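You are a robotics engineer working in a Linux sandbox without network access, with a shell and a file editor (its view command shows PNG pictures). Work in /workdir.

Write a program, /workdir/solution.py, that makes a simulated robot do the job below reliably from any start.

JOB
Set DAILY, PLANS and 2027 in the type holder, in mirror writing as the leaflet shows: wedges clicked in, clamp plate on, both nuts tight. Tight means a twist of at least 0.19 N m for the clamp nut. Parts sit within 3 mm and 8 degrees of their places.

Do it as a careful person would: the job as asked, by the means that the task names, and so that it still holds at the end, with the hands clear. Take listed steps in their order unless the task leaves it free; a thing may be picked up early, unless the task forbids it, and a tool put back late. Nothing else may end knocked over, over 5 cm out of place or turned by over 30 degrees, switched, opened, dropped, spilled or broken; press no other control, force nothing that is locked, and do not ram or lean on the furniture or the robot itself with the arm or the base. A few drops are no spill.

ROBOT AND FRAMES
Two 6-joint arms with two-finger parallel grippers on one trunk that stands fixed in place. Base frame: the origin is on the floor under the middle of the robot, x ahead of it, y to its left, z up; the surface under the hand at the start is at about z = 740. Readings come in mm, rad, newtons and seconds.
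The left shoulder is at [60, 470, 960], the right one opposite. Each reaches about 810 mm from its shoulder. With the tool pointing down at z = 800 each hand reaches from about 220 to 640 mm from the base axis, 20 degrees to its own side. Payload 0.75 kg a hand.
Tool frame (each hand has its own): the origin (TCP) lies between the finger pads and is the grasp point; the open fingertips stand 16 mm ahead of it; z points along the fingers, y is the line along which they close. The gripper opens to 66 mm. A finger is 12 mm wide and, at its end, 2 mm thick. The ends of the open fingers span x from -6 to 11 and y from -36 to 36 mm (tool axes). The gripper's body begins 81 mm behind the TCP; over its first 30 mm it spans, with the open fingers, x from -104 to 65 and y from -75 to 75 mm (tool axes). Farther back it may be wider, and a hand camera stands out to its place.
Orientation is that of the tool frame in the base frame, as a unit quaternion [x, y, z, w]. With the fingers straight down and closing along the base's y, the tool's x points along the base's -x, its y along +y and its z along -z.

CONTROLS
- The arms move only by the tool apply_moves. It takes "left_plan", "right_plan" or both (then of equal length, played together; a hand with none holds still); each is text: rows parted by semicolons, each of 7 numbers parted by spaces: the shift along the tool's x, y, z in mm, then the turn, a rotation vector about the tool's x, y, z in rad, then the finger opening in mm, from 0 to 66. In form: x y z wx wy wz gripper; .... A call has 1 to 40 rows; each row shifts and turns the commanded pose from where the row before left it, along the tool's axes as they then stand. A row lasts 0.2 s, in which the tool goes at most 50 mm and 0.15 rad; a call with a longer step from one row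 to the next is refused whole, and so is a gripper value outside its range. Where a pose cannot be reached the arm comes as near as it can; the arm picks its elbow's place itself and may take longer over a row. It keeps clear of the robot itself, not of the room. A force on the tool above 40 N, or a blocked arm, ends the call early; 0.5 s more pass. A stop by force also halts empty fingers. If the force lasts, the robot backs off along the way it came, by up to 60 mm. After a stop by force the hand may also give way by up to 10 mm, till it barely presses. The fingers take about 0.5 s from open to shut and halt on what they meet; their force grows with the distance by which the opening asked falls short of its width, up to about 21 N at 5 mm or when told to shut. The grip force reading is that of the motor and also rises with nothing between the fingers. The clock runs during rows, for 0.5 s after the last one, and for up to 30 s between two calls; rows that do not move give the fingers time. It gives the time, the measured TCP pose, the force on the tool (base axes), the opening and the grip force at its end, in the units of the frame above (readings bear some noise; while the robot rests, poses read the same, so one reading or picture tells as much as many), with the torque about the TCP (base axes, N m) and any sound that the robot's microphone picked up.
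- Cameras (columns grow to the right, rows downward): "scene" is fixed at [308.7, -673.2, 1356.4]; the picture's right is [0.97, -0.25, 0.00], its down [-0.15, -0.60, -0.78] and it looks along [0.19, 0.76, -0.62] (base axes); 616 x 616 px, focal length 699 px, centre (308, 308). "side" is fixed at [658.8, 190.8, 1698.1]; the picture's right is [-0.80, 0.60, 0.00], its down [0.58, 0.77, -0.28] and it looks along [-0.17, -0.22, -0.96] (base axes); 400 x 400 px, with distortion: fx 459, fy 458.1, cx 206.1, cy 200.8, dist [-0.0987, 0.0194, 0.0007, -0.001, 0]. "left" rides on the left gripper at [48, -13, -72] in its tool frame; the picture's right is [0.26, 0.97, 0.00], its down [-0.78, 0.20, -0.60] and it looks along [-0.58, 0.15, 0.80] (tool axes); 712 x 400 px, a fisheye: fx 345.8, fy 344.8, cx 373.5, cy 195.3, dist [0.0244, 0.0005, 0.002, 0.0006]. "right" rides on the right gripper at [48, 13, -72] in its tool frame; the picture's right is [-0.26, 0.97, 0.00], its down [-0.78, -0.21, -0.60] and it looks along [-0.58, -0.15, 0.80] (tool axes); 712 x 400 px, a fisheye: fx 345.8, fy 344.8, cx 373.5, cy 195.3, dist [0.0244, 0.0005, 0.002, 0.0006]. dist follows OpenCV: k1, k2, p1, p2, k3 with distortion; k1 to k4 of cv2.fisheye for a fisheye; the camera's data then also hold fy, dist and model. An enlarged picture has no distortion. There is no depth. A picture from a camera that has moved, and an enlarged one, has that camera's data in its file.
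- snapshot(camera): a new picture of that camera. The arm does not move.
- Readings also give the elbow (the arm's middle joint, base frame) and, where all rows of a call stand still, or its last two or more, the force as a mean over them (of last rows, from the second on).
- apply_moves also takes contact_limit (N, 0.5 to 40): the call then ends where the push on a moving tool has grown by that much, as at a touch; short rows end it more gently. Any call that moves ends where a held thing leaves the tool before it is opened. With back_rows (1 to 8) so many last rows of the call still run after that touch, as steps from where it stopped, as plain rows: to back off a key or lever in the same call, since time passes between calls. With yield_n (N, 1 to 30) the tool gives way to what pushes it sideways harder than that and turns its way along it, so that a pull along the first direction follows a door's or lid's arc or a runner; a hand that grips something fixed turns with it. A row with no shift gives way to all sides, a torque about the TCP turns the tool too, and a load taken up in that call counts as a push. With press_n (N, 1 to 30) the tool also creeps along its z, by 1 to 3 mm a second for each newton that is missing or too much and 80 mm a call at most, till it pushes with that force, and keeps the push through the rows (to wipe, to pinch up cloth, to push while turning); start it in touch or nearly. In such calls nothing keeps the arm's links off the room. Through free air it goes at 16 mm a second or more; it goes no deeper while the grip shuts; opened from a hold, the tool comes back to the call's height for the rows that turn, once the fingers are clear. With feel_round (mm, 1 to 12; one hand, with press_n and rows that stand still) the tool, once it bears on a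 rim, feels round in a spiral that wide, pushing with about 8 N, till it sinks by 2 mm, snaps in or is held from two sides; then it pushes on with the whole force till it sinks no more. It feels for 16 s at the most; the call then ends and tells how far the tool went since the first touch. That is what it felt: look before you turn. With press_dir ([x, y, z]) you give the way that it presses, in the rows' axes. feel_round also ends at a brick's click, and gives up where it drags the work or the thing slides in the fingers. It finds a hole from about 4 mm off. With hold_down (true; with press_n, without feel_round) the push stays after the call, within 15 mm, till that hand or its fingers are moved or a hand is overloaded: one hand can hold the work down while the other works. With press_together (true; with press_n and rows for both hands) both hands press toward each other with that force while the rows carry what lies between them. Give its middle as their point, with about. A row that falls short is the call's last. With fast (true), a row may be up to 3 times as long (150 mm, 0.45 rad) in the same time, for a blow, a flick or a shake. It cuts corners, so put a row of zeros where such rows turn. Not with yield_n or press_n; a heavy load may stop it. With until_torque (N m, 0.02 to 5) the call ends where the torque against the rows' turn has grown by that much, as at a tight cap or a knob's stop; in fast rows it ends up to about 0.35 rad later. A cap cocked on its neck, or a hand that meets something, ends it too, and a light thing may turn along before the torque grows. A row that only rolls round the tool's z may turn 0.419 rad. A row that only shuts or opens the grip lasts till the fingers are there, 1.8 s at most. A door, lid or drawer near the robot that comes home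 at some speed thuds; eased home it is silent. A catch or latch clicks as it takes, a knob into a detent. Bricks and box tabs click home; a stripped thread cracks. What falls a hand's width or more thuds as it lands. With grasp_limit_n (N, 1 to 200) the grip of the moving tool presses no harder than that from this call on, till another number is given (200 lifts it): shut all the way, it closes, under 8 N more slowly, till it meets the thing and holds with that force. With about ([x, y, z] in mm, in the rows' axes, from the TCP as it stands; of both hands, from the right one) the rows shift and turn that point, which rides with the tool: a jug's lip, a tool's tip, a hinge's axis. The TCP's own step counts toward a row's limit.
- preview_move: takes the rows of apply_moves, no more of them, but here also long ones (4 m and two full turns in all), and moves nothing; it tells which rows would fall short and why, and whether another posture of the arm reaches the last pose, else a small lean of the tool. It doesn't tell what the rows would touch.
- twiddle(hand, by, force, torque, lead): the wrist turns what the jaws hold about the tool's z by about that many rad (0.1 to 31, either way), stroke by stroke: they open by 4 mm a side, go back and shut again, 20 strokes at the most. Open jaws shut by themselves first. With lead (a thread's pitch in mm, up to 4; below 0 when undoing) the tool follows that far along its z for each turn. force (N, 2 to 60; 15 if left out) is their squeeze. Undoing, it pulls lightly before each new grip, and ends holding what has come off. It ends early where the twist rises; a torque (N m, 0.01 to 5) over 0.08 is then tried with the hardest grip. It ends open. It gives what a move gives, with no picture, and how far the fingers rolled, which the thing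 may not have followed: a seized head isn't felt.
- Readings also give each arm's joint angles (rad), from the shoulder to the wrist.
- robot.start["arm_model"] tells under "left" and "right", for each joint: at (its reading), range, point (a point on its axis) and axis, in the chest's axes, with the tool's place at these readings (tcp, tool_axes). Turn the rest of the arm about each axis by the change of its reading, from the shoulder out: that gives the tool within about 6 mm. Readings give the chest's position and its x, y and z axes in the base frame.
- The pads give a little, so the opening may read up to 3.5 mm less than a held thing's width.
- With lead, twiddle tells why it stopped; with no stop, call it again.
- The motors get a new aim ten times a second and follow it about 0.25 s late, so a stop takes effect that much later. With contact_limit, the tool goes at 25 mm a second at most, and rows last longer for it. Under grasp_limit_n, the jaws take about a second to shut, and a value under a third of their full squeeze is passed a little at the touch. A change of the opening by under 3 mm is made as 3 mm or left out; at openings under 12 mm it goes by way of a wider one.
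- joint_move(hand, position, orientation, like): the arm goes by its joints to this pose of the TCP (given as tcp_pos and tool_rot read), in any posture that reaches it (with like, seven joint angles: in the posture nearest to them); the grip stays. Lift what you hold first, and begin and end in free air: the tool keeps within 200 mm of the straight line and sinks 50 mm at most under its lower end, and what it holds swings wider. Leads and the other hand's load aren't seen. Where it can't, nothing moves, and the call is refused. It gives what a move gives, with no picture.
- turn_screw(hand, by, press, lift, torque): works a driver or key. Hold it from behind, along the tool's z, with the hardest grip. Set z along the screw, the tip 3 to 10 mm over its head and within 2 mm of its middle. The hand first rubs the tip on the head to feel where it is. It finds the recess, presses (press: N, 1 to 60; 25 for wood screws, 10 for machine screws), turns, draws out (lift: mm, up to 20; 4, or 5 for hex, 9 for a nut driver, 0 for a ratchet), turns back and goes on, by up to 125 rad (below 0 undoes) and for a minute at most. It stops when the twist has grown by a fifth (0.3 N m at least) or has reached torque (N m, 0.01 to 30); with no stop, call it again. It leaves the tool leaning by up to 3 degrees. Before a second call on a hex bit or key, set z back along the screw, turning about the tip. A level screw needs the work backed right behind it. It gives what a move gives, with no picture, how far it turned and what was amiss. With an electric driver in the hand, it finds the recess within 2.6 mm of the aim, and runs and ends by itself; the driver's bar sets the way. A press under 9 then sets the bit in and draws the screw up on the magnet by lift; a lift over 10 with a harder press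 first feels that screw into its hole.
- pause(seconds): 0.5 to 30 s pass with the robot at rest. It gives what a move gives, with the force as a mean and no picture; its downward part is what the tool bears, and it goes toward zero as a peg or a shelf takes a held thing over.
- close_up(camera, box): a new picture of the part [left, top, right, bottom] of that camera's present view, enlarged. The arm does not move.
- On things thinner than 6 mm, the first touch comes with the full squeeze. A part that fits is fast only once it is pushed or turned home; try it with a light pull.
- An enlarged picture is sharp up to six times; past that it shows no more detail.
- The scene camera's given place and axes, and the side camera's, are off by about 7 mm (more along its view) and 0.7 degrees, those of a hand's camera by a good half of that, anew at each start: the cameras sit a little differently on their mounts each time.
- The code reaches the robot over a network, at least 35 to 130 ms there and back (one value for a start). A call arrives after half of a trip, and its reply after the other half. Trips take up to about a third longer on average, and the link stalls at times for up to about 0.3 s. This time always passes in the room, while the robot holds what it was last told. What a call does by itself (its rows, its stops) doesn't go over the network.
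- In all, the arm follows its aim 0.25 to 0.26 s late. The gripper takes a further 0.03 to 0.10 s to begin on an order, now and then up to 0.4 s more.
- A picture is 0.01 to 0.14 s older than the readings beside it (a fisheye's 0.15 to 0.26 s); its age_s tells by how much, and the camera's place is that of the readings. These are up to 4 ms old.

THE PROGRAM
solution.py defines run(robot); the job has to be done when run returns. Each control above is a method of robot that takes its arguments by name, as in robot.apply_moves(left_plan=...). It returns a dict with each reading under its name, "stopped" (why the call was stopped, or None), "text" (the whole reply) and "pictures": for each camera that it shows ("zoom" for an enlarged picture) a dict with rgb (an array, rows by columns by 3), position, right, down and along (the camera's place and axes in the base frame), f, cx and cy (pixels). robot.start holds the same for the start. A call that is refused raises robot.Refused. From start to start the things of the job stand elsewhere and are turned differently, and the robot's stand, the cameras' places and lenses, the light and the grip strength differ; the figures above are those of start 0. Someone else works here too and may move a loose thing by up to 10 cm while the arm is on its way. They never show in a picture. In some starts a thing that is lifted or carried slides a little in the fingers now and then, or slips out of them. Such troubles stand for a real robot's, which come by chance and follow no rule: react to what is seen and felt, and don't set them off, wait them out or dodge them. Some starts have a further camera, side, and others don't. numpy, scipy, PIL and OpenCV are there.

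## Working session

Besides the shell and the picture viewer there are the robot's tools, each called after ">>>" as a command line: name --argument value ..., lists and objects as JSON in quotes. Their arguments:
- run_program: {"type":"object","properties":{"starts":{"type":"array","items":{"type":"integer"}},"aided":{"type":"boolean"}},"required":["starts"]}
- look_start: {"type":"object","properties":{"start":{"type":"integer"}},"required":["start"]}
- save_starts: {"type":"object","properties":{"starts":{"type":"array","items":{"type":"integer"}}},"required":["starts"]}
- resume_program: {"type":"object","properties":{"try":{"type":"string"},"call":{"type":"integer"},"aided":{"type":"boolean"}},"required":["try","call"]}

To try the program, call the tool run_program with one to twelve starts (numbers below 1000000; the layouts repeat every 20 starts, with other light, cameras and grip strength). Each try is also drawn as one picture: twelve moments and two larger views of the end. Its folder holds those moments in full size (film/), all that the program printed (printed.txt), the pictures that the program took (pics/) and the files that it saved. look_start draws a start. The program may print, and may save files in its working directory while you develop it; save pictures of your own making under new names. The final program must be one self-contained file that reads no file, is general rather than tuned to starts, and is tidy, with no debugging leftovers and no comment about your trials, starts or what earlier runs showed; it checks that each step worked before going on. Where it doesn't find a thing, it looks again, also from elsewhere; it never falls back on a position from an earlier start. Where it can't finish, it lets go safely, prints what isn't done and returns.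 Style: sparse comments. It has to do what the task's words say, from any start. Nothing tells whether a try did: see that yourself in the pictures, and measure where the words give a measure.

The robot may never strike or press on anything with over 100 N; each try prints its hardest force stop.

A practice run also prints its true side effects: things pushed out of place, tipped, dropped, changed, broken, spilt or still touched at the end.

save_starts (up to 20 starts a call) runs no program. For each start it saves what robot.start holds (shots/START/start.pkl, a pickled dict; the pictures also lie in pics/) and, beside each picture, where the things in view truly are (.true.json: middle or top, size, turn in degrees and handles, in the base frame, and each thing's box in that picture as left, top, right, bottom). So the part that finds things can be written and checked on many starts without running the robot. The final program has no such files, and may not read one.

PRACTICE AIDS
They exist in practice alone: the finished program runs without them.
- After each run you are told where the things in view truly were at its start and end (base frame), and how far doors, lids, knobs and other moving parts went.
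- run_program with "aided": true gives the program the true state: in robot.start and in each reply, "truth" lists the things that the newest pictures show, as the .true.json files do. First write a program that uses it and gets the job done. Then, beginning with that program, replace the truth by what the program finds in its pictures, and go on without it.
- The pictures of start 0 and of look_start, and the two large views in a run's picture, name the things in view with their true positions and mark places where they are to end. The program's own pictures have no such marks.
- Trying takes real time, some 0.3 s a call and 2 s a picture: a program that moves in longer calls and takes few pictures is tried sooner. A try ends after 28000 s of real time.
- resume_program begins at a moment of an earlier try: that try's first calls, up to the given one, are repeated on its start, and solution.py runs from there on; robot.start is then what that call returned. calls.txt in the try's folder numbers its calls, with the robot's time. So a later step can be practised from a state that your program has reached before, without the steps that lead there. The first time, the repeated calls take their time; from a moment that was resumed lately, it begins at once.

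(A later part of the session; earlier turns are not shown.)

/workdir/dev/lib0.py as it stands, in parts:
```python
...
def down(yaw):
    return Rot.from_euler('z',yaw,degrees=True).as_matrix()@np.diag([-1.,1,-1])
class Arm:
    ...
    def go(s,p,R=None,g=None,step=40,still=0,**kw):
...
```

```bash
cd /workdir; ls runs; cat runs/003*/printed.txt | cut -c1-400; ls runs/003*/pics | wc -l;  ls runs/003*/pics | head -40
```

```text
002_start13
003_start0
go [ 350.  420. 1000.] err [-0.8 -1.6 -2.1] [-0.46  0.46 -0.11] F [5.9, -1.1, 1.6] None t 2.0 real 1.5
t: 2.0
left_tcp_pos: [349.2, 418.4, 997.9]
left_tool_rot: [0.001, 1.0, -0.004, -0.004]
left_contact_force: [5.9, -1.1, 1.6]
left_moment: [0.06, 0.09, 0.02]
left_opening: 66.0
left_gripper_force: 0.0
left_joint angles: [0.171, -0.187, 0.0, 1.986, 0.009, 1.349, 0.168]
left_elbow: [63.0, 469.1, 1266.2]
right_tcp_pos: [335.3, -109.9, 1022.3]
right_tool_rot: [-0.002, 1.0, -0.008, -0.006]
right_contact_force: [1.5, 2.0, 0.6]
right_moment: [-0.1, 0.02, -0.01]
right_opening: 66.0
right_gripper_force: 0.0
right_joint angles: [0.918, 0.344, 0.0, 1.227, 0.0, 1.592, 0.913]
right_elbow: [155.9, -344.9, 1222.0]
left joints allow a turn about the tool's z of: [3.142, -2.793]
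chest position: [-0.2, -0.1, 960.1]
chest axes: [[1.0, 0.0, 0.0], [0.0, 1.0, 0.0], [0.0, 0.0, 1.0]]
['stopped', 'text', 't', 'left_tcp_pos', 'left_tool_rot', 'left_contact_force', 'left_moment', 'left_opening', 'left_gripper_force', 'left_joint angles', 'left_elbow', 'right_tcp_pos', 'right_tool_rot', 'right_contact_force', 'right_moment', 'right_opening', 'right_gripper_force', 'right_joint angles', 'right_elbow', "left joints allow a turn about the tool's z of", 'chest position', 'chest axes',
go [485. -60. 880.] err [-3.2  1.   1.9] [ 0.    0.32 -0.08] F [-9.1, -9.2, -0.4] None t 5.0 real 1.7
t: 5.0
left_tcp_pos: [349.0, 418.6, 997.8]
left_tool_rot: [0.0, 1.0, -0.007, -0.004]
left_contact_force: [4.4, -2.2, 1.3]
left_moment: [0.08, 0.09, 0.01]
left_opening: 66.0
left_gripper_force: 0.0
left_joint angles: [0.166, -0.188, 0.0, 1.988, 0.016, 1.347, 0.162]
left_elbow: [62.2, 470.1, 1265.9]
right_tcp_pos: [481.8, -59.0, 881.9]
right_tool_rot: [-0.707, 0.708, 0.002, -0.002]
right_contact_force: [-9.1, -9.2, -0.4]
right_moment: [-0.06, -0.04, -0.1]
right_opening: 66.0
right_gripper_force: 0.1
right_joint angles: [0.771, 1.065, 0.0, 0.41, 0.003, 1.67, -0.799]
right_elbow: [269.0, -267.1, 1053.0]
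right joints allow a turn about the tool's z of: [3.84, -2.094]
chest position: [-0.2, -0.1, 960.1]
chest axes: [[1.0, 0.0, 0.0], [0.0, 1.0, 0.0], [0.0, 0.0, 1.0]]
2.2479305267333984 taken ['stopped', 'text', 'taken', 'truth', 'pictures']
1.5600261688232422 1.62 times; it has an f, cx and cy of its own {'position': array([ 469.5, -107.2,  954.7]), 'right': array([-0.9667,  0.2555,  0.0072]), 'down': array([0.2089, 0.7739, 0.5978]), 'along': array([ 0.1473,  0.5795, -0.8016]), 'f': 560.2, 'cx': 340.4, 'cy': 344.4, 'age_s': 0.2} (712, 712, 3)
1.6595029830932617 1.03 times; it has an f, cx and cy of its own {'position': array([ 469.6, -107.2,  954.7]), 'right': array([-0.9667,  0.2555,  0.0072]), 'down': array([0.2089, 0.7738, 0.5979]), 'along': array([ 0.1472,  0.5795, -0.8016]), 'f': 355.3, 'cx': 392.0, 'cy': 412.0, 'age_s': 0.217} (712, 712, 3)
go [486. -60. 880.] err [-3.4  1.4  1.9] [0.08 0.41 0.16] F [-9.5, -10.6, -1.6] None t 6.3 real 0.5
go [487. -60. 880.] err [-2.9  2.5  1.5] [0.08 0.41 0.16] F [-8.6, -7.2, 0.0] None t 7.2 real 0.5
go [488. -60. 880.] err [-2.1  2.4  2.1] [0.16 0.32 0.08] F [-4.5, -3.6, 1.1] None t 8.0 real 0.6
go [489. -60. 880.] err [-2.3  1.7  1.4] [0.16 0.32 0.08] F [-4.4, -3.1, 2.1] None t 8.8 real 0.7
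go [490. -60. 880.] err [-3.2  1.7  1.5] [0.16 0.32 0.08] F [-3.4, -3.3, 2.5] None t 9.7 real 0.5
go [491. -60. 880.] err [-4.1  1.7  1.5] [0.16 0.32 0.08] F [-4.1, -2.6, 1.2] None t 10.5 real 0.5
go [492. -60. 880.] err [-4.3  0.7  0.7] [0.24 0.41 0.16] F [-3.7, -1.2, 1.2] None t 11.4 real 1.2
go [493. -60. 880.] err [-4.5 -0.2  0.2] [0.08 0.41 0.  ] F [-3.8, -2.6, 1.1] None t 12.2 real 0.5
go [492. -60. 880.] err [-3.3 -0.2  0.3] [0.24 0.41 0.  ] F [-4.5, -2.7, 1.3] None t 13.0 real 0.6
go [491. -60. 880.] err [-2.4 -0.3  0.3] [0.08 0.41 0.  ] F [-2.7, -2.4, 1.4] None t 13.8 real 0.5
go [490. -60. 880.] err [-1.4 -0.3  0.3] [0.24 0.41 0.  ] F [-2.2, -2.0, 1.3] None t 14.6 real 0.5
go [489. -60. 880.] err [ -1.9  -1.7 -12.3] [-0.57  1.05  0.  ] F [6.6, 6.0, -2.6] None t 15.6 real 0.6
go [488. -60. 880.] err [ -1.8  -2.3 -12.7] [-0.57  1.22  0.  ] F [11.6, 10.5, -1.0] None t 16.4 real 1.2
go [487. -60. 880.] err [ -1.7  -3.1 -12.2] [-0.57  1.05  0.  ] F [12.8, 11.4, -0.3] None t 17.2 real 0.7
go [486. -60. 880.] err [ -1.2  -3.5 -13.2] [-0.57  1.22  0.  ] F [12.0, 11.3, -0.4] None t 18.1 real 0.5
go [485. -60. 880.] err [ -0.9  -3.2 -13.4] [-0.57  1.22 -0.16] F [13.0, 12.2, -1.1] None t 19.1 real 0.6
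go [485. -59. 880.] err [ -1.1  -3.7 -12.6] [-0.57  1.05 -0.08] F [12.3, 11.9, -1.3] None t 19.9 real 0.6
go [485. -58. 880.] err [ -1.8  -5.  -10.9] [-0.73  1.22 -0.16] F [-4.0, -2.6, -2.7] None t 20.8 real 0.5
go [485. -57. 880.] err [ 0.2 -3.6  0.3] [ 0.08  0.4  -0.08] F [-9.2, -10.5, -0.9] None t 21.6 real 1.1
go [485. -56. 880.] err [ 0.4 -3.5  0.8] [0.08 0.41 0.  ] F [-8.8, -9.3, 0.0] None t 22.4 real 0.6
go [485. -55. 880.] err [ 0.5 -3.5  0.9] [0.08 0.41 0.  ] F [-7.5, -8.0, 0.0] None t 23.3 real 0.5
go [485. -54. 880.] err [ 0.6 -3.4  1.2] [0.16 0.32 0.  ] F [-5.3, -5.0, 0.4] None t 24.3 real 0.6
go [485. -53. 880.] err [ 0.2 -4.   0.9] [ 0.08  0.41 -0.16] F [-2.5, -3.5, 1.1] None t 25.1 real 0.5
go [485. -52. 880.] err [-1.1 -3.6  1. ] [0.08 0.41 0.  ] F [-3.2, -2.7, 1.5] None t 26.1 real 0.6
go [485. -53. 880.] err [-1.2 -2.7  0.9] [0.08 0.41 0.  ] F [-3.6, -2.7, 0.7] None t 27.0 real 1.1
go [485. -54. 880.] err [-1.3 -1.7  1.2] [0.08 0.41 0.  ] F [-3.3, -3.6, 1.8] None t 27.8 real 0.5
go [485. -55. 880.] err [-1.3 -0.6  1.2] [0.08 0.41 0.  ] F [-2.3, -1.1, 1.0] None t 28.6 real 0.6
go [485. -56. 880.] err [ -3.2  -1.7 -13.2] [-0.57  1.05  0.  ] F [9.8, 9.5, -2.0] None t 29.6 real 0.6
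go [485. -57. 880.] err [ -3.3  -0.9 -13.3] [-0.57  1.05  0.  ] F [10.9, 10.9, -0.6] None t 30.4 real 0.5
go [485. -58. 880.] err [ -4.   -0.2 -13.9] [-0.57  1.05  0.  ] F [11.5, 12.1, -1.4] None t 31.3 real 0.6
go [485. -59. 880.] err [ -4.8  -0.2 -13.1] [-0.57  1.05  0.  ] F [12.6, 13.4, -0.6] None t 32.1 real 1.1
go [485. -60. 880.] err [ -5.1   0.4 -13.4] [-0.57  1.05  0.16] F [12.0, 12.8, -0.4] None t 32.9 real 0.5
go [485. -60. 879.] err [ -4.9   0.  -12.3] [-0.57  1.05  0.16] F [11.9, 11.5, -1.3] None t 33.8 real 0.5
go [485. -60. 878.] err [ -4.8  -0.1 -11.2] [-0.57  1.05  0.16] F [6.4, 6.3, -0.7] None t 34.6 real 0.6
go [485. -60. 877.] err [ -4.    0.4 -10. ] [-0.49  0.97  0.08] F [10.2, 9.7, -0.8] None t 35.5 real 0.5
go [485. -60. 876.] err [ -4.9  -0.3 -13.3] [-0.65  1.13  0.16] F [12.8, 13.5, -1.0] None t 36.3 real 0.5
go [485. -60. 875.] err [ -5.1  -0.5 -12.1] [-0.73  1.22  0.16] F [2.7, 2.5, -2.9] None t 37.1 real 0.5
go [485. -60. 874.] err [ -4.9  -0.3 -10.9] [-0.65  1.13  0.16] F [4.3, 4.5, -1.3] None t 38.0 real 1.1
go [485. -60. 873.] err [ -4.7  -0.2 -10. ] [-0.65  1.13  0.16] F [4.3, 5.1, -1.8] None t 38.8 real 0.6
go [485. -60. 872.] err [-4.6 -0.2 -8.9] [-0.65  1.13  0.16] F [-0.9, 0.7, -1.9] None t 39.6 real 0.5
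go [485. -60. 873.] err [-4.6 -0.1 -9.7] [-0.65  1.13  0.16] F [-0.4, -0.4, -1.8] None t 40.5 real 0.5
go [485. -60. 874.] err [ -4.8  -0.2 -10.3] [-0.65  1.13  0.16] F [1.4, 2.2, -1.9] None t 41.4 real 0.6
go [485. -60. 875.] err [-4.5 -0.1 -9.1] [-0.49  0.97  0.16] F [-5.8, -5.0, -2.0] None t 42.3 real 0.7
go [485. -60. 876.] err [-3.7  0.2 -6.8] [-0.32  0.81  0.16] F [-0.9, 1.4, -0.5] None t 43.2 real 1.1
go [485. -60. 877.] err [-3.5  0.4 -3.4] [-0.24  0.73  0.16] F [-3.0, -1.6, -0.2] None t 44.2 real 0.7
go [485. -60. 878.] err [-3.2  0.7 -4.4] [-0.08  0.57  0.16] F [4.5, 5.1, 0.7] None t 45.1 real 0.6
go [485. -60. 879.] err [-3.4  0.3 -5.4] [-0.24  0.73  0.16] F [-1.3, -1.1, -0.9] None t 45.9 real 0.6
go [485. -60. 880.] err [-3.4  0.  -2.6] [-0.08  0.57  0.16] F [-8.7, -7.5, -1.9] None t 46.7 real 0.5
go [485.   0. 860.] err [ -1.  -55.1  17.8] [  0.44   0.   152.52] F [-2.3, -2.5, 1.7] None t 48.4 real 1.3
go [485.   0. 860.] err [ -1.8 -55.3  17.4] [  0.31   0.16 151.98] F [-6.1, -6.4, -0.2] None t 51.5 real 2.1
20
000_left.json
000_left.png
000_right.json
000_right.png
000_scene.json
000_scene.png
000_side.json
000_side.png
004_right.json
004_right.png
005_zoom.json
005_zoom.png
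006_zoom.json
006_zoom.png
064_right.json
064_right.png
066_right.json
066_right.png
067_scene.json
067_scene.png
```

```bash
cd /workdir; grep "^\['stopped" runs/003*/printed.txt | cut -c380-; tail -8 runs/003*/calls.txt; python3 -c "
from PIL import Image
d='/workdir/runs/003_start0/pics/'
W=Image.new('RGB',(1424,1112))
W.paste(Image.open(d+'004_right.png'),(0,0))
W.paste(Image.open(d+'066_right.png'),(712,0))
W.paste(Image.open(d+'005_zoom.png'),(0,400))
W.paste(Image.open(d+'067_scene.png'),(712,400))
W.save('/tmp/a.png')
"
```

```text
ition', 'chest axes', 'truth', 'pictures'] []
51 45.1 s apply_moves
52 45.9 s apply_moves
53 46.7 s apply_moves
54 48.4 s apply_moves
55 48.5 s snapshot
56 51.5 s apply_moves
57 51.7 s snapshot
58 51.8 s snapshot
```

View /tmp/a.png

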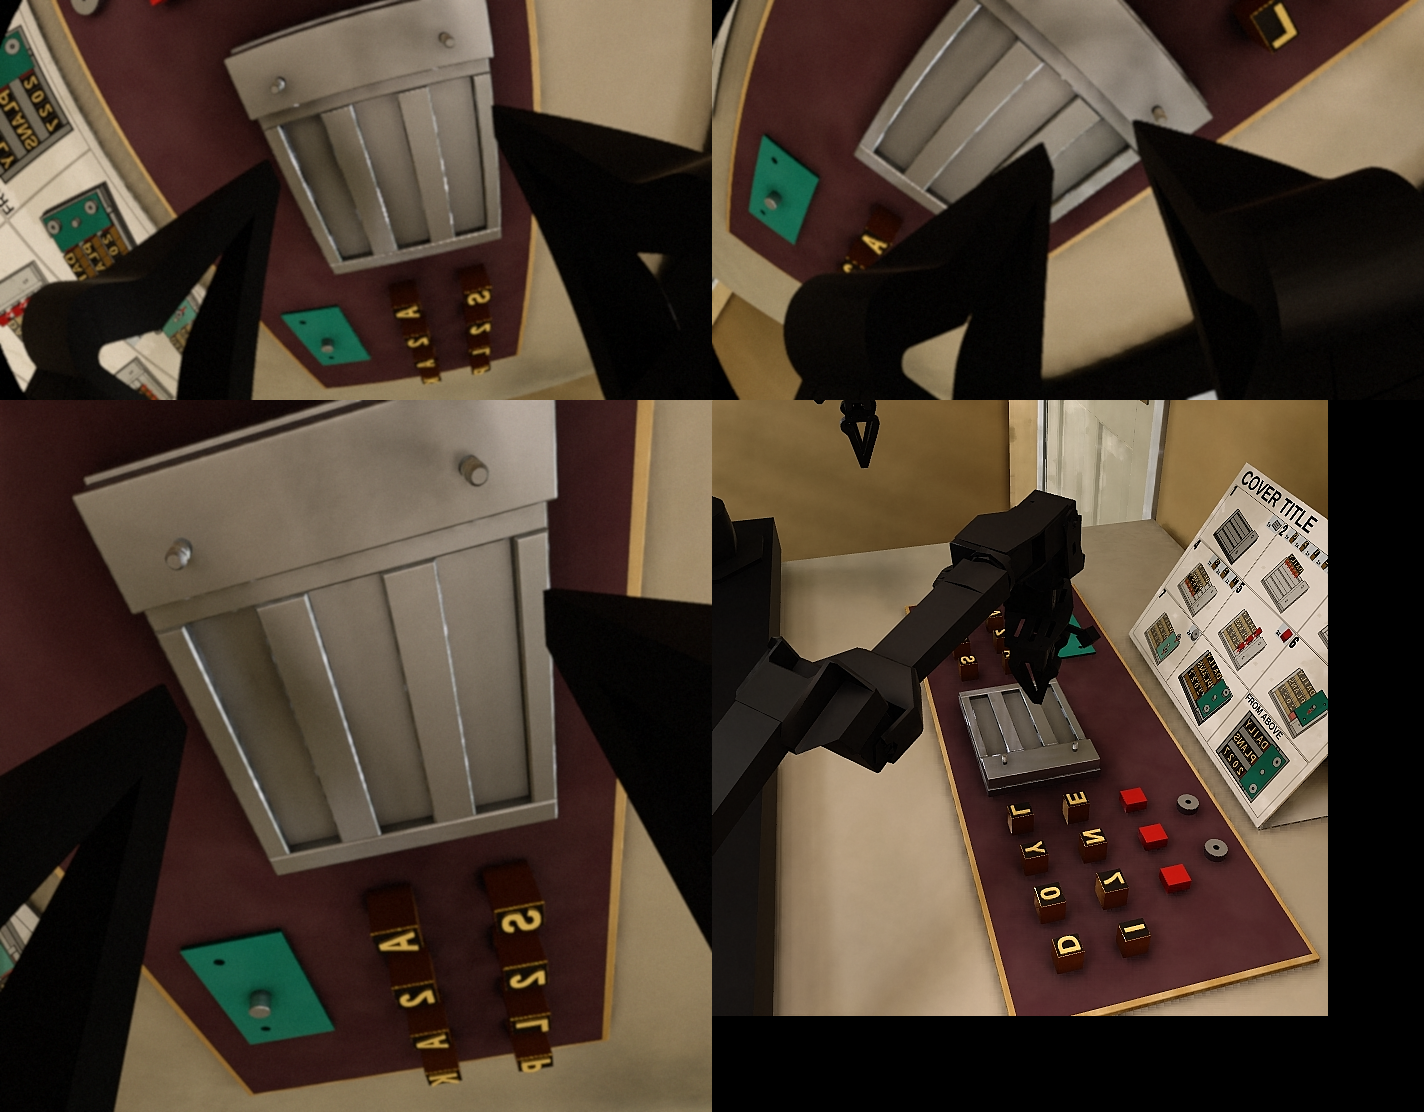

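```bash
cd /workdir
cat dev/lib0.py > solution.py; cat >> solution.py <<'EOF'
def proj(p, X):
    d=np.asarray(X,float)-p['position']
    z=d@p['along']; u=np.array([d@p['right'],d@p['down']])/z
    if p.get('model')=='radial':
        r2=u@u; u=u*(1+p['dist'][0]*r2+p['dist'][1]*r2*r2)
    return np.array([p['cx'],p['cy']])+p['f']*u, p['f']/z
def run(robot):
    L=Arm(robot,'left'); A=Arm(robot,'right')
    L.go([300,480,1050],down(0)); A.go([300,-480,1050],down(0))
    out={}
    def cu(cam,name,X,r):
        p=robot.start['pictures'][cam]
        c,s=proj(p,X); r=r*s; n=p['rgb'].shape[0]
        box=[int(max(0,c[0]-r)),int(max(0,c[1]-r)),int(min(n,c[0]+r)),int(min(n,c[1]+r))]
        z=robot.close_up(camera=cam,box=box)['pictures']['zoom']
        out[cam+'_'+name]=z
        Image.fromarray(z['rgb']).save(cam+'_'+name+'.png')
    for cam in ('scene','side'):
        cu(cam,'holder',[485,0,770],125)
        cu(cam,'studs',[485,-55,770],80)
        cu(cam,'end',[485,65,770],80)
        cu(cam,'wedge',[600,-210,755],85)
        cu(cam,'plate',[606,220,755],80)
        cu(cam,'bl',[472,237,765],130)
        cu(cam,'br',[472,-237,765],130)
    cu('scene','above',[740,-110,790],70)
    pickle.dump(out,open('zooms.pkl','wb'))
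EOF
```

```text
(no output)
```

>>> run_program --starts '[0,7,15]'

```text
start 0: the program ran to its end; ended at 9 s after 17 calls; force stops 0; side effects: none; picture: runs/004_start0/film.png
truly, at the start (base frame, mm): type holder middle [485.0, 0.0, 769.0], turned -90.0 degrees; letter y block middle [440.0, -208.0, 764.0], turned -90.0 degrees; letter l block middle [440.0, 266.0, 764.0], turned -90.0 degrees; letter i block middle [505.0, -324.0, 764.0], turned -90.0 degrees; letter a block middle [505.0, 150.0, 764.0], turned -90.0 degrees; letter d block middle [440.0, -324.0, 764.0], turned -90.0 degrees; letter s block middle [440.0, 150.0, 764.0], turned -90.0 degrees; letter n block middle [505.0, -208.0, 764.0], turned -90.0 degrees; letter a block middle [505.0, 266.0, 764.0], turned -90.0 degrees; letter l block middle [440.0, -150.0, 764.0], turned -90.0 degrees; letter p block middle [440.0, 324.0, 764.0], turned -90.0 degrees; figure seven block middle [505.0, -266.0, 764.0], turned -90.0 degrees; figure two block middle [505.0, 208.0, 764.0], turned -90.0 degrees; figure zero block middle [440.0, -266.0, 764.0], turned -90.0 degrees; figure two block middle [440.0, 208.0, 764.0], turned -90.0 degrees; clamp plate middle [606.0, 220.0, 757.0], turned 0.0 degrees
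truly, at the end (base frame, mm): type holder middle [485.0, 0.0, 769.0], turned -90.0 degrees; letter y block middle [440.0, -208.0, 764.0], turned -90.0 degrees; letter l block middle [440.0, 266.0, 764.0], turned -90.0 degrees; letter i block middle [505.0, -324.0, 764.0], turned -90.0 degrees; letter a block middle [505.0, 150.0, 764.0], turned -90.0 degrees; letter d block middle [440.0, -324.0, 764.0], turned -90.0 degrees; letter s block middle [440.0, 150.0, 764.0], turned -90.0 degrees; letter n block middle [505.0, -208.0, 764.0], turned -90.0 degrees; letter a block middle [505.0, 266.0, 764.0], turned -90.0 degrees; letter l block middle [440.0, -150.0, 764.0], turned -90.0 degrees; letter p block middle [440.0, 324.0, 764.0], turned -90.0 degrees; figure seven block middle [505.0, -266.0, 764.0], turned -90.0 degrees; figure two block middle [505.0, 208.0, 764.0], turned -90.0 degrees; figure zero block middle [440.0, -266.0, 764.0], turned -90.0 degrees; figure two block middle [440.0, 208.0, 764.0], turned -90.0 degrees; clamp plate middle [606.0, 220.0, 757.0], turned 0.0 degrees
go [ 300.  480. 1050.] err [ 0.7 -2.7 -1.4] [-0.8   0.11  0.  ] F [4.9, 0.2, 2.9] None t 2.4 real 1.4
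go [ 300. -480. 1050.] err [-1.4  2.5  0.7] [ 0.8   0.   -0.23] F [4.4, 0.5, 2.1] None t 5.0 real 1.9

start 7: the program ran to its end; ended at 7 s after 17 calls; force stops 0; side effects: none; picture: runs/004_start7/film.png
truly, at the start (base frame, mm): type holder middle [485.0, 0.0, 769.0], turned -90.0 degrees; letter y block middle [440.0, -208.0, 764.0], turned -90.0 degrees; letter l block middle [440.0, 266.0, 764.0], turned -90.0 degrees; letter i block middle [505.0, -324.0, 764.0], turned -90.0 degrees; letter a block middle [505.0, 150.0, 764.0], turned -90.0 degrees; letter d block middle [440.0, -324.0, 764.0], turned -90.0 degrees; letter s block middle [440.0, 150.0, 764.0], turned -90.0 degrees; letter n block middle [505.0, -208.0, 764.0], turned -90.0 degrees; letter a block middle [505.0, 266.0, 764.0], turned -90.0 degrees; letter l block middle [440.0, -150.0, 764.0], turned -90.0 degrees; letter p block middle [440.0, 324.0, 764.0], turned -90.0 degrees; figure seven block middle [505.0, -266.0, 764.0], turned -90.0 degrees; figure two block middle [505.0, 208.0, 764.0], turned -90.0 degrees; figure zero block middle [440.0, -266.0, 764.0], turned -90.0 degrees; figure two block middle [440.0, 208.0, 764.0], turned -90.0 degrees; clamp plate middle [606.0, 220.0, 757.0], turned 0.0 degrees
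truly, at the end (base frame, mm): type holder middle [485.0, 0.0, 769.0], turned -90.0 degrees; letter y block middle [440.0, -208.0, 764.0], turned -90.0 degrees; letter l block middle [440.0, 266.0, 764.0], turned -90.0 degrees; letter i block middle [505.0, -324.0, 764.0], turned -90.0 degrees; letter a block middle [505.0, 150.0, 764.0], turned -90.0 degrees; letter d block middle [440.0, -324.0, 764.0], turned -90.0 degrees; letter s block middle [440.0, 150.0, 764.0], turned -90.0 degrees; letter n block middle [505.0, -208.0, 764.0], turned -90.0 degrees; letter a block middle [505.0, 266.0, 764.0], turned -90.0 degrees; letter l block middle [440.0, -150.0, 764.0], turned -90.0 degrees; letter p block middle [440.0, 324.0, 764.0], turned -90.0 degrees; figure seven block middle [505.0, -266.0, 764.0], turned -90.0 degrees; figure two block middle [505.0, 208.0, 764.0], turned -90.0 degrees; figure zero block middle [440.0, -266.0, 764.0], turned -90.0 degrees; figure two block middle [440.0, 208.0, 764.0], turned -90.0 degrees; clamp plate middle [606.0, 220.0, 757.0], turned 0.0 degrees
go [ 300.  480. 1050.] err [ 3.9 -1.1  0.8] [-0.46  0.    0.  ] F [5.3, -0.7, 2.4] None t 1.9 real 1.3
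go [ 300. -480. 1050.] err [ 1.1  1.  -0.2] [ 0.8   0.   -0.23] F [3.9, 0.3, 2.3] None t 4.3 real 1.4

start 15: the program ran to its end; ended at 8 s after 17 calls; force stops 0; side effects: none; picture: runs/004_start15/film.png
truly, at the start (base frame, mm): type holder middle [485.0, 0.0, 769.0], turned -90.0 degrees; letter y block middle [440.0, -208.0, 764.0], turned -90.0 degrees; letter l block middle [440.0, 266.0, 764.0], turned -90.0 degrees; letter i block middle [505.0, -324.0, 764.0], turned -90.0 degrees; letter a block middle [505.0, 150.0, 764.0], turned -90.0 degrees; letter d block middle [440.0, -324.0, 764.0], turned -90.0 degrees; letter s block middle [440.0, 150.0, 764.0], turned -90.0 degrees; letter n block middle [505.0, -208.0, 764.0], turned -90.0 degrees; letter a block middle [505.0, 266.0, 764.0], turned -90.0 degrees; letter l block middle [440.0, -150.0, 764.0], turned -90.0 degrees; letter p block middle [440.0, 324.0, 764.0], turned -90.0 degrees; figure seven block middle [505.0, -266.0, 764.0], turned -90.0 degrees; figure two block middle [505.0, 208.0, 764.0], turned -90.0 degrees; figure zero block middle [440.0, -266.0, 764.0], turned -90.0 degrees; figure two block middle [440.0, 208.0, 764.0], turned -90.0 degrees; clamp plate middle [606.0, 220.0, 757.0], turned 0.0 degrees
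truly, at the end (base frame, mm): type holder middle [485.0, 0.0, 769.0], turned -90.0 degrees; letter y block middle [440.0, -208.0, 764.0], turned -90.0 degrees; letter l block middle [440.0, 266.0, 764.0], turned -90.0 degrees; letter i block middle [505.0, -324.0, 764.0], turned -90.0 degrees; letter a block middle [505.0, 150.0, 764.0], turned -90.0 degrees; letter d block middle [440.0, -324.0, 764.0], turned -90.0 degrees; letter s block middle [440.0, 150.0, 764.0], turned -90.0 degrees; letter n block middle [505.0, -208.0, 764.0], turned -90.0 degrees; letter a block middle [505.0, 266.0, 764.0], turned -90.0 degrees; letter l block middle [440.0, -150.0, 764.0], turned -90.0 degrees; letter p block middle [440.0, 324.0, 764.0], turned -90.0 degrees; figure seven block middle [505.0, -266.0, 764.0], turned -90.0 degrees; figure two block middle [505.0, 208.0, 764.0], turned -90.0 degrees; figure zero block middle [440.0, -266.0, 764.0], turned -90.0 degrees; figure two block middle [440.0, 208.0, 764.0], turned -90.0 degrees; clamp plate middle [606.0, 220.0, 757.0], turned 0.0 degrees
go [ 300.  480. 1050.] err [ 0.1 -2.1 -1.6] [-0.92 -0.23  0.  ] F [1.0, -1.0, 3.2] None t 2.6 real 1.6
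go [ 300. -480. 1050.] err [ 0.9  0.3 -1.9] [0.8  0.23 0.  ] F [4.3, 0.5, 2.4] None t 4.9 real 1.7
```

```bash
cd /workdir; cat > dev/mont.py <<'EOF'
import sys
from PIL import Image
# usage: mont.py out cols size files...
out,cols,size=sys.argv[1],int(sys.argv[2]),int(sys.argv[3]); fs=sys.argv[4:]
ims=[Image.open(f).convert('RGB') for f in fs]
ims=[m.resize((size,int(size*m.height/m.width)),Image.LANCZOS) for m in ims]
h=max(m.height for m in ims)
W=Image.new('RGB',(cols*size,h*((len(ims)+cols-1)//cols)))
for i,m in enumerate(ims): W.paste(m,(i%cols*size,i//cols*h))
W.save(out)
EOF
python3 dev/mont.py /tmp/a.png 3 616 runs/004_start0/scene_above.png runs/004_start15/scene_studs.png runs/004_start7/scene_studs.png runs/004_start0/scene_end.png runs/004_start0/scene_wedge.png runs/004_start0/side_holder.png
```

```text
(no output)
```

View /tmp/a.png

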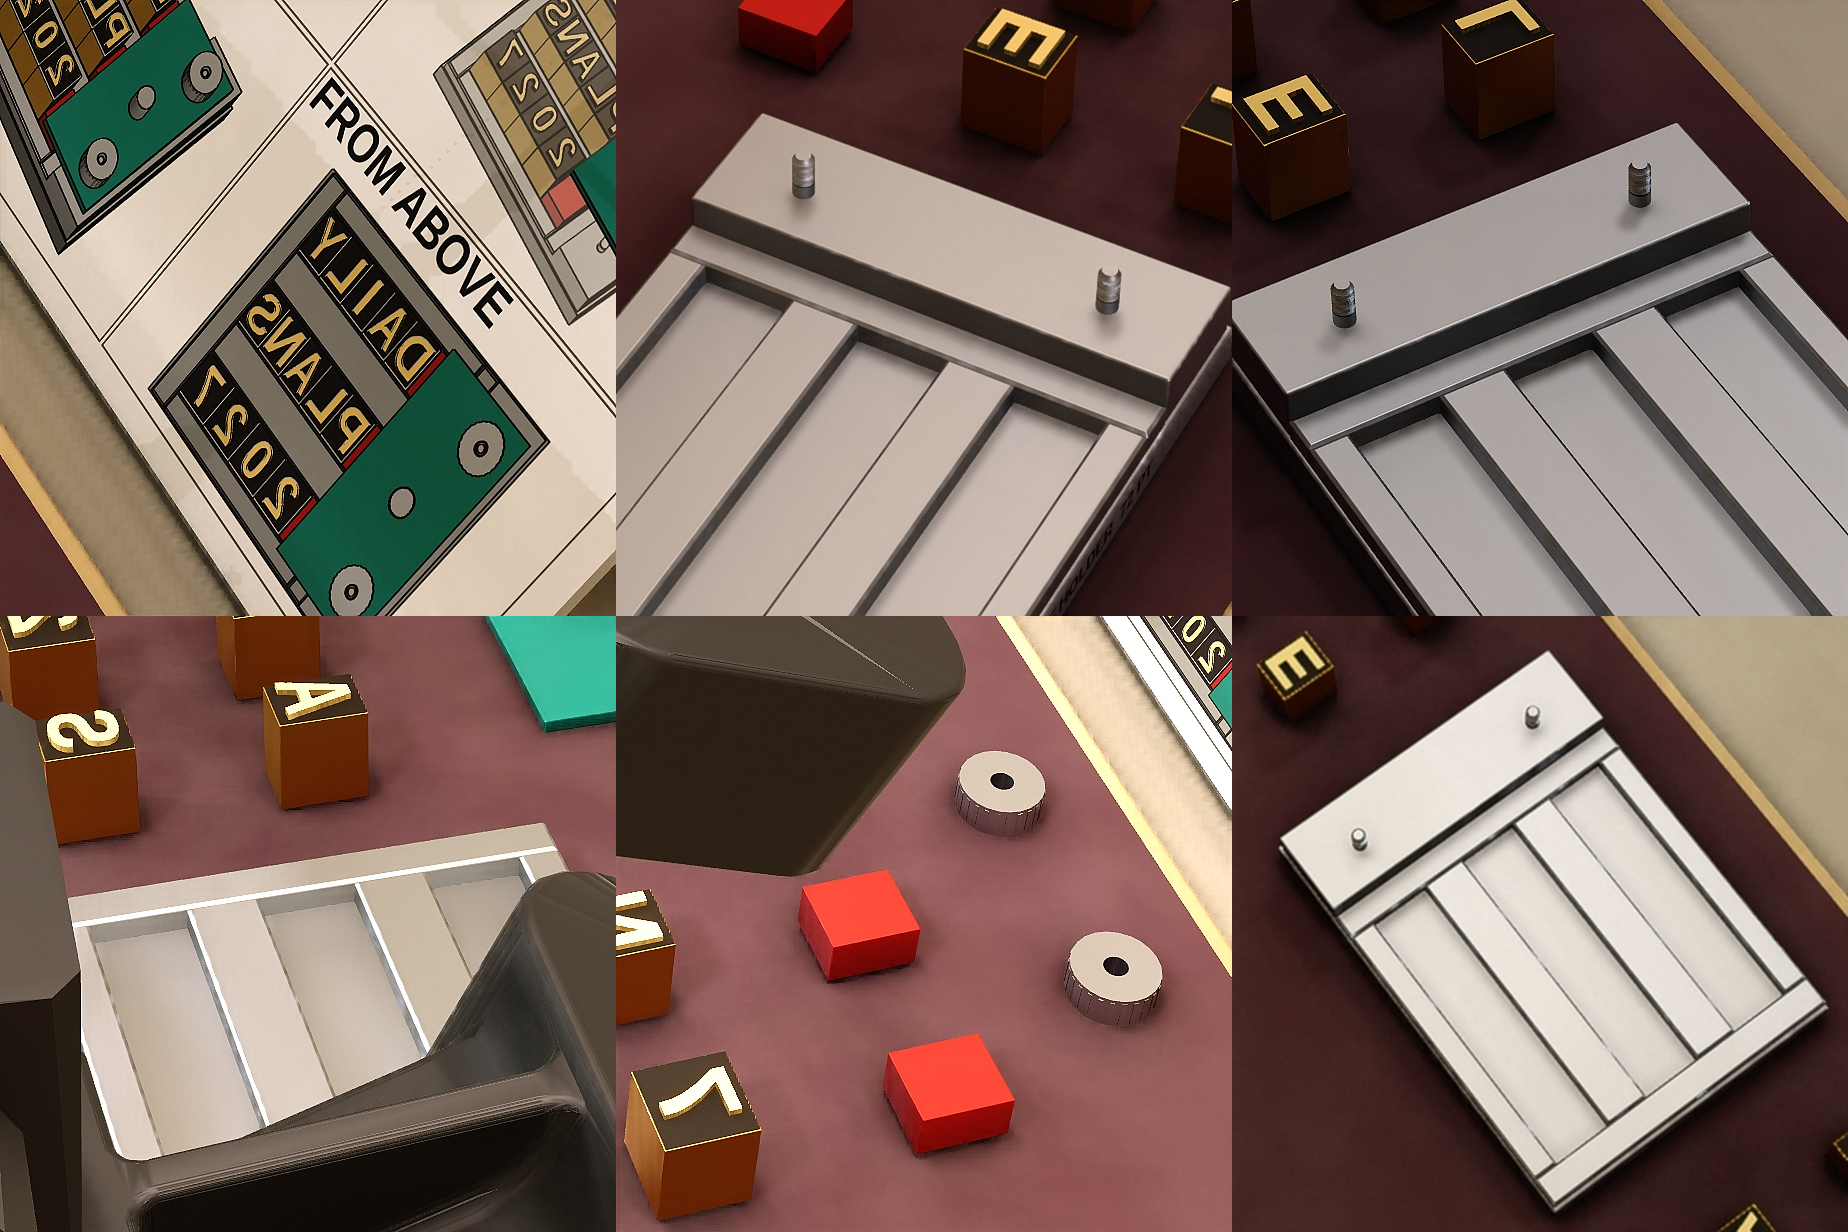

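```bash
cd /workdir; cat > dev/rect.py <<'EOF'
import numpy as np, cv2, pickle, sys
def proj(p,X):
    d=np.asarray(X,float)-p['position']
    z=d@p['along']
    return np.stack([p['cx']+p['f']*(d@p['right'])/z, p['cy']+p['f']*(d@p['down'])/z],-1)
def rect(p,c,z,r,s=4,grid=10):
    n=int(2*r*s); a=(np.arange(n)-n/2+.5)/s
    X=np.stack([c[0]-a[:,None]+0*a[None],c[1]-a[None]+0*a[:,None],np.full((n,n),z)],-1)
    u=proj(p,X).astype(np.float32)-0.5
    im=cv2.remap(p['rgb'],u[...,0],u[...,1],cv2.INTER_CUBIC)
    if grid:
        for k in range(-int(r//grid),int(r//grid)+1):
            q=int(n/2-k*grid*s)
            cv2.line(im,(q,0),(q,12),(0,255,0),1); cv2.line(im,(0,q),(12,q),(0,255,0),1)
            if k%2==0:
                cv2.putText(im,str(k*grid),(q-10,24),0,0.4,(0,255,0)); cv2.putText(im,str(k*grid),(14,q+4),0,0.4,(0,255,0))
    return im
if __name__=='__main__':
    a=pickle.load(open('runs/004_start0/zooms.pkl','rb')); b=pickle.load(open('runs/004_start7/zooms.pkl','rb'))
    im=np.hstack([rect(a['side_holder'],[485,0],768,110),rect(b['scene_holder'],[485,0],768,110)])
    cv2.imwrite('/tmp/a.png',im[...,::-1])
EOF
python3 dev/rect.py
```

```text
(no output)
```

View /tmp/a.png

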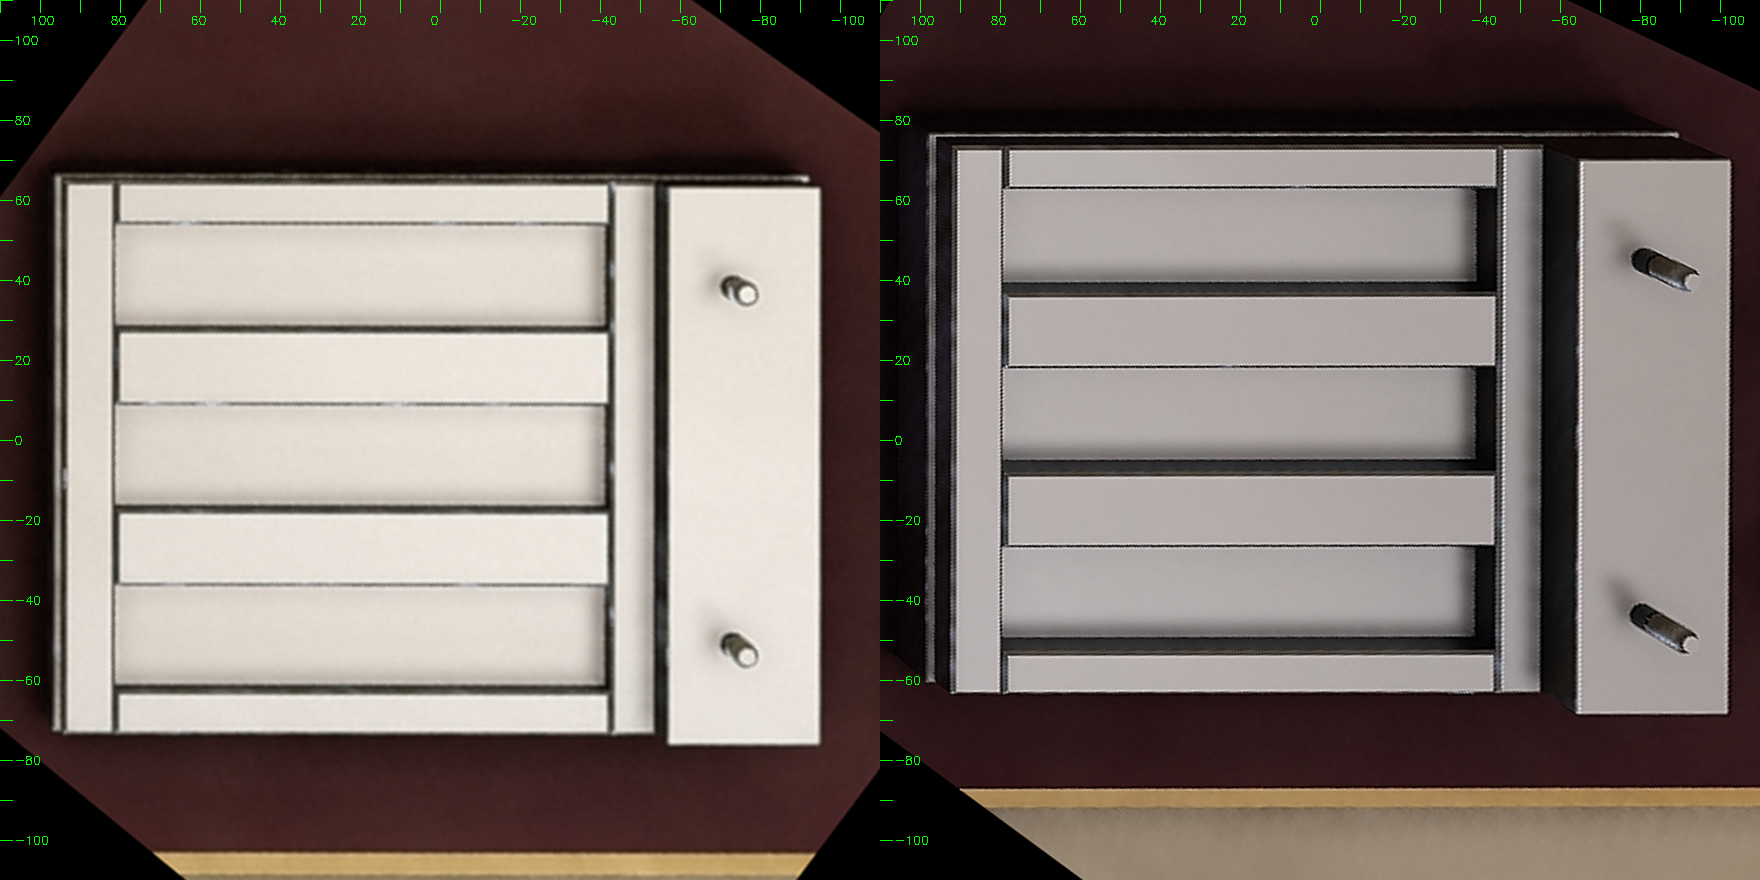

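```bash
cd /workdir
cat > dev/kin.py <<'EOF'
import numpy as np
from scipy.spatial.transform import Rotation as Rot
def rotm(v): return Rot.from_rotvec(v).as_matrix()
def rotv(R): return Rot.from_matrix(R).as_rotvec()
def pose(R,p):
    T=np.eye(4); T[:3,:3]=R; T[:3,3]=p; return T
class Kin:
    def __init__(s,start,side):
        m=start['arm_model'][side]; k=[0,1,3,4,5,6]
        c=np.array(start['chest position'])
        s.at=np.array(m['at'])[k]; s.pt=np.array(m['point'])[k]+c; s.ax=np.array(m['axis'])[k]
        s.ax/=np.linalg.norm(s.ax,axis=1)[:,None]
        s.T0=pose(Rot.from_matrix(np.array(m['tool_axes']).T).as_matrix(),np.array(m['tcp'])+c)
        s.range=np.array(m['range'])[k]
    def fk(s,q,jac=False):
        T=np.eye(4); A=[];P=[]
        for i in range(6):
            A.append(T[:3,:3]@s.ax[i]); P.append(T[:3,:3]@s.pt[i]+T[:3,3])
            R=rotm(s.ax[i]*(q[i]-s.at[i])); T=T@pose(R,s.pt[i]-R@s.pt[i])
        T=T@s.T0
        if not jac: return T
        A=np.array(A);P=np.array(P)
        return T,np.vstack([np.cross(A,T[:3,3]-P).T,A.T])
    def ik(s,T,q):
        q=np.array(q,float)
        for _ in range(60):
            F,J=s.fk(q,True)
            e=np.r_[T[:3,3]-F[:3,3],200*rotv(T[:3,:3]@F[:3,:3].T)]
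            if np.abs(e).max()<1e-3: break
            J[3:]*=200
            d=np.linalg.solve(J.T@J+4*np.eye(6),J.T@e)
            q+=d*min(1,0.3/np.abs(d).max()); q[2]=max(q[2],0.2)
        return q
def lean(side,th,tilt=0,yaw=0):
    sg=1 if side=='right' else -1
    th=np.radians(th)
    z=np.array([0,sg*np.sin(th),-np.cos(th)]); x=np.array([0,sg*np.cos(th),np.sin(th)])
    return rotm([0,0,np.radians(yaw)])@rotm([0,-np.radians(tilt),0])@np.stack([x,np.cross(z,x),z],1)
EOF
cat > dev/lib1.py <<'EOF'
import pickle,time
from PIL import Image
LOG=[]
class Arm:
    def __init__(s,robot,side):
        s.r=robot; s.side=side; s.last=robot.start; s.k=Kin(robot.start,side)
        s.p=np.array(robot.start[side+'_tcp_pos'],float); s.R=Rot.from_quat(robot.start[side+'_tool_rot']).as_matrix(); s.g=66
    def pos(s): return np.array(s.last[s.side+'_tcp_pos'],float)
    def q(s): return np.array(s.last[s.side+'_joint angles'])[[0,1,3,4,5,6]]
    def go(s,p,R=None,g=None,step=40,still=0,tag='',**kw):
        R=s.R if R is None else R; g=s.g if g is None else g
        p=np.array(p,float); w=Rot.from_matrix(s.R.T@R).as_rotvec()
        n=int(max(1,np.ceil(np.linalg.norm(p-s.p)/step),np.ceil(np.linalg.norm(w)/0.14)))
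        rows=[];Rk=s.R
        for i in range(n):
            d=Rk.T@(p-s.p)/n
            rows.append(' '.join('%.5f'%v for v in [*d,*(w/n),g])); Rk=Rk@Rot.from_rotvec(w/n).as_matrix()
        rows+=['0 0 0 0 0 0 %.1f'%g]*still
        s.last=s.r.apply_moves(**{s.side+'_plan':'; '.join(rows)},**kw)
        s.p,s.R,s.g=p,R,g
        LOG.append(dict(side=s.side,tag=tag,cmd=pose(R,p),g=g,r={k:v for k,v in s.last.items() if k not in('pictures',)}))
        return s.last
    def snap(s,cam=None):
        o=s.r.snapshot(camera=cam or s.side); LOG[-1].setdefault('pics',{}).update(o['pictures']); return o['pictures'][cam or s.side]
    def zoom(s,box,cam=None):
        o=s.r.close_up(camera=cam or s.side,box=box); LOG[-1].setdefault('zooms',[]).append(o['pictures']['zoom'])
def save(robot): pickle.dump(dict(log=LOG,start=robot.start),open('log.pkl','wb'))
EOF
cat dev/kin.py dev/lib1.py > solution.py; cat >> solution.py <<'EOF'
def run(robot):
    rng=np.random.default_rng(0)
    L=Arm(robot,'left'); A=Arm(robot,'right')
    L.go([330,330,1000],lean('left',25))
    A.go([400,-250,950],lean('right',30),g=40)
    for B,sg in((A,-1),(L,1)):
        R=lean(B.side,30)
        B.go([485,sg*20,860],R,g=40); B.snap()
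        B.go([485,sg*20,820],R); B.snap(); B.zoom([174,0,574,400])
        for ax in range(3):
            d=np.eye(3)[ax]
            for i in range(7): B.go(B.p+d*1.5,tag='s%d'%ax)
            B.snap()
            for i in range(7): B.go(B.p-d*1.5,tag='s%d'%ax)
            B.snap()
        for x,y,z in [(440,-40,815),(440,40,815),(525,30,815),(485,60,830),(450,0,850),(500,90,850)]:
            B.go([x,sg*y,z+20],R);B.go([x,sg*y,z],R,tag='far'); B.snap()
        B.zoom([174,0,574,400])
        for x,y,z in [(440,150,820),(505,208,820),(440,324,820),(590,210,810)]:
            B.go([x,sg*y,z+20],R);B.go([x,sg*y,z],R,tag='pick'); B.snap()
        B.zoom([174,0,574,400])
        B.go([350,sg*330,950])
    save(robot)
EOF
```

```text
(no output)
```

>>> run_program --starts '[0]'

```text
start 0: the program ran to its end; ended at 135 s after 174 calls; force stops 0; side effects: none; picture: runs/005_start0/film.png
truly, at the start (base frame, mm): type holder middle [485.0, 0.0, 769.0], turned -90.0 degrees; letter y block middle [440.0, -208.0, 764.0], turned -90.0 degrees; letter l block middle [440.0, 266.0, 764.0], turned -90.0 degrees; letter i block middle [505.0, -324.0, 764.0], turned -90.0 degrees; letter a block middle [505.0, 150.0, 764.0], turned -90.0 degrees; letter d block middle [440.0, -324.0, 764.0], turned -90.0 degrees; letter s block middle [440.0, 150.0, 764.0], turned -90.0 degrees; letter n block middle [505.0, -208.0, 764.0], turned -90.0 degrees; letter a block middle [505.0, 266.0, 764.0], turned -90.0 degrees; letter l block middle [440.0, -150.0, 764.0], turned -90.0 degrees; letter p block middle [440.0, 324.0, 764.0], turned -90.0 degrees; figure seven block middle [505.0, -266.0, 764.0], turned -90.0 degrees; figure two block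 middle [505.0, 208.0, 764.0], turned -90.0 degrees; figure zero block middle [440.0, -266.0, 764.0], turned -90.0 degrees; figure two block middle [440.0, 208.0, 764.0], turned -90.0 degrees; clamp plate middle [606.0, 220.0, 757.0], turned 0.0 degrees
truly, at the end (base frame, mm): type holder middle [485.0, 0.0, 769.0], turned -90.0 degrees; letter y block middle [440.0, -208.0, 764.0], turned -90.0 degrees; letter l block middle [440.0, 266.0, 764.0], turned -90.0 degrees; letter i block middle [505.0, -324.0, 764.0], turned -90.0 degrees; letter a block middle [505.0, 150.0, 764.0], turned -90.0 degrees; letter d block middle [440.0, -324.0, 764.0], turned -90.0 degrees; letter s block middle [440.0, 150.0, 764.0], turned -90.0 degrees; letter n block middle [505.0, -208.0, 764.0], turned -90.0 degrees; letter a block middle [505.0, 266.0, 764.0], turned -90.0 degrees; letter l block middle [440.0, -150.0, 764.0], turned -90.0 degrees; letter p block middle [440.0, 324.0, 764.0], turned -90.0 degrees; figure seven block middle [505.0, -266.0, 764.0], turned -90.0 degrees; figure two block middle [505.0, 208.0, 764.0], turned -90.0 degrees; figure zero block middle [440.0, -266.0, 764.0], turned -90.0 degrees; figure two block middle [440.0, 208.0, 764.0], turned -90.0 degrees; clamp plate middle [606.0, 220.0, 757.0], turned 0.0 degrees
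```

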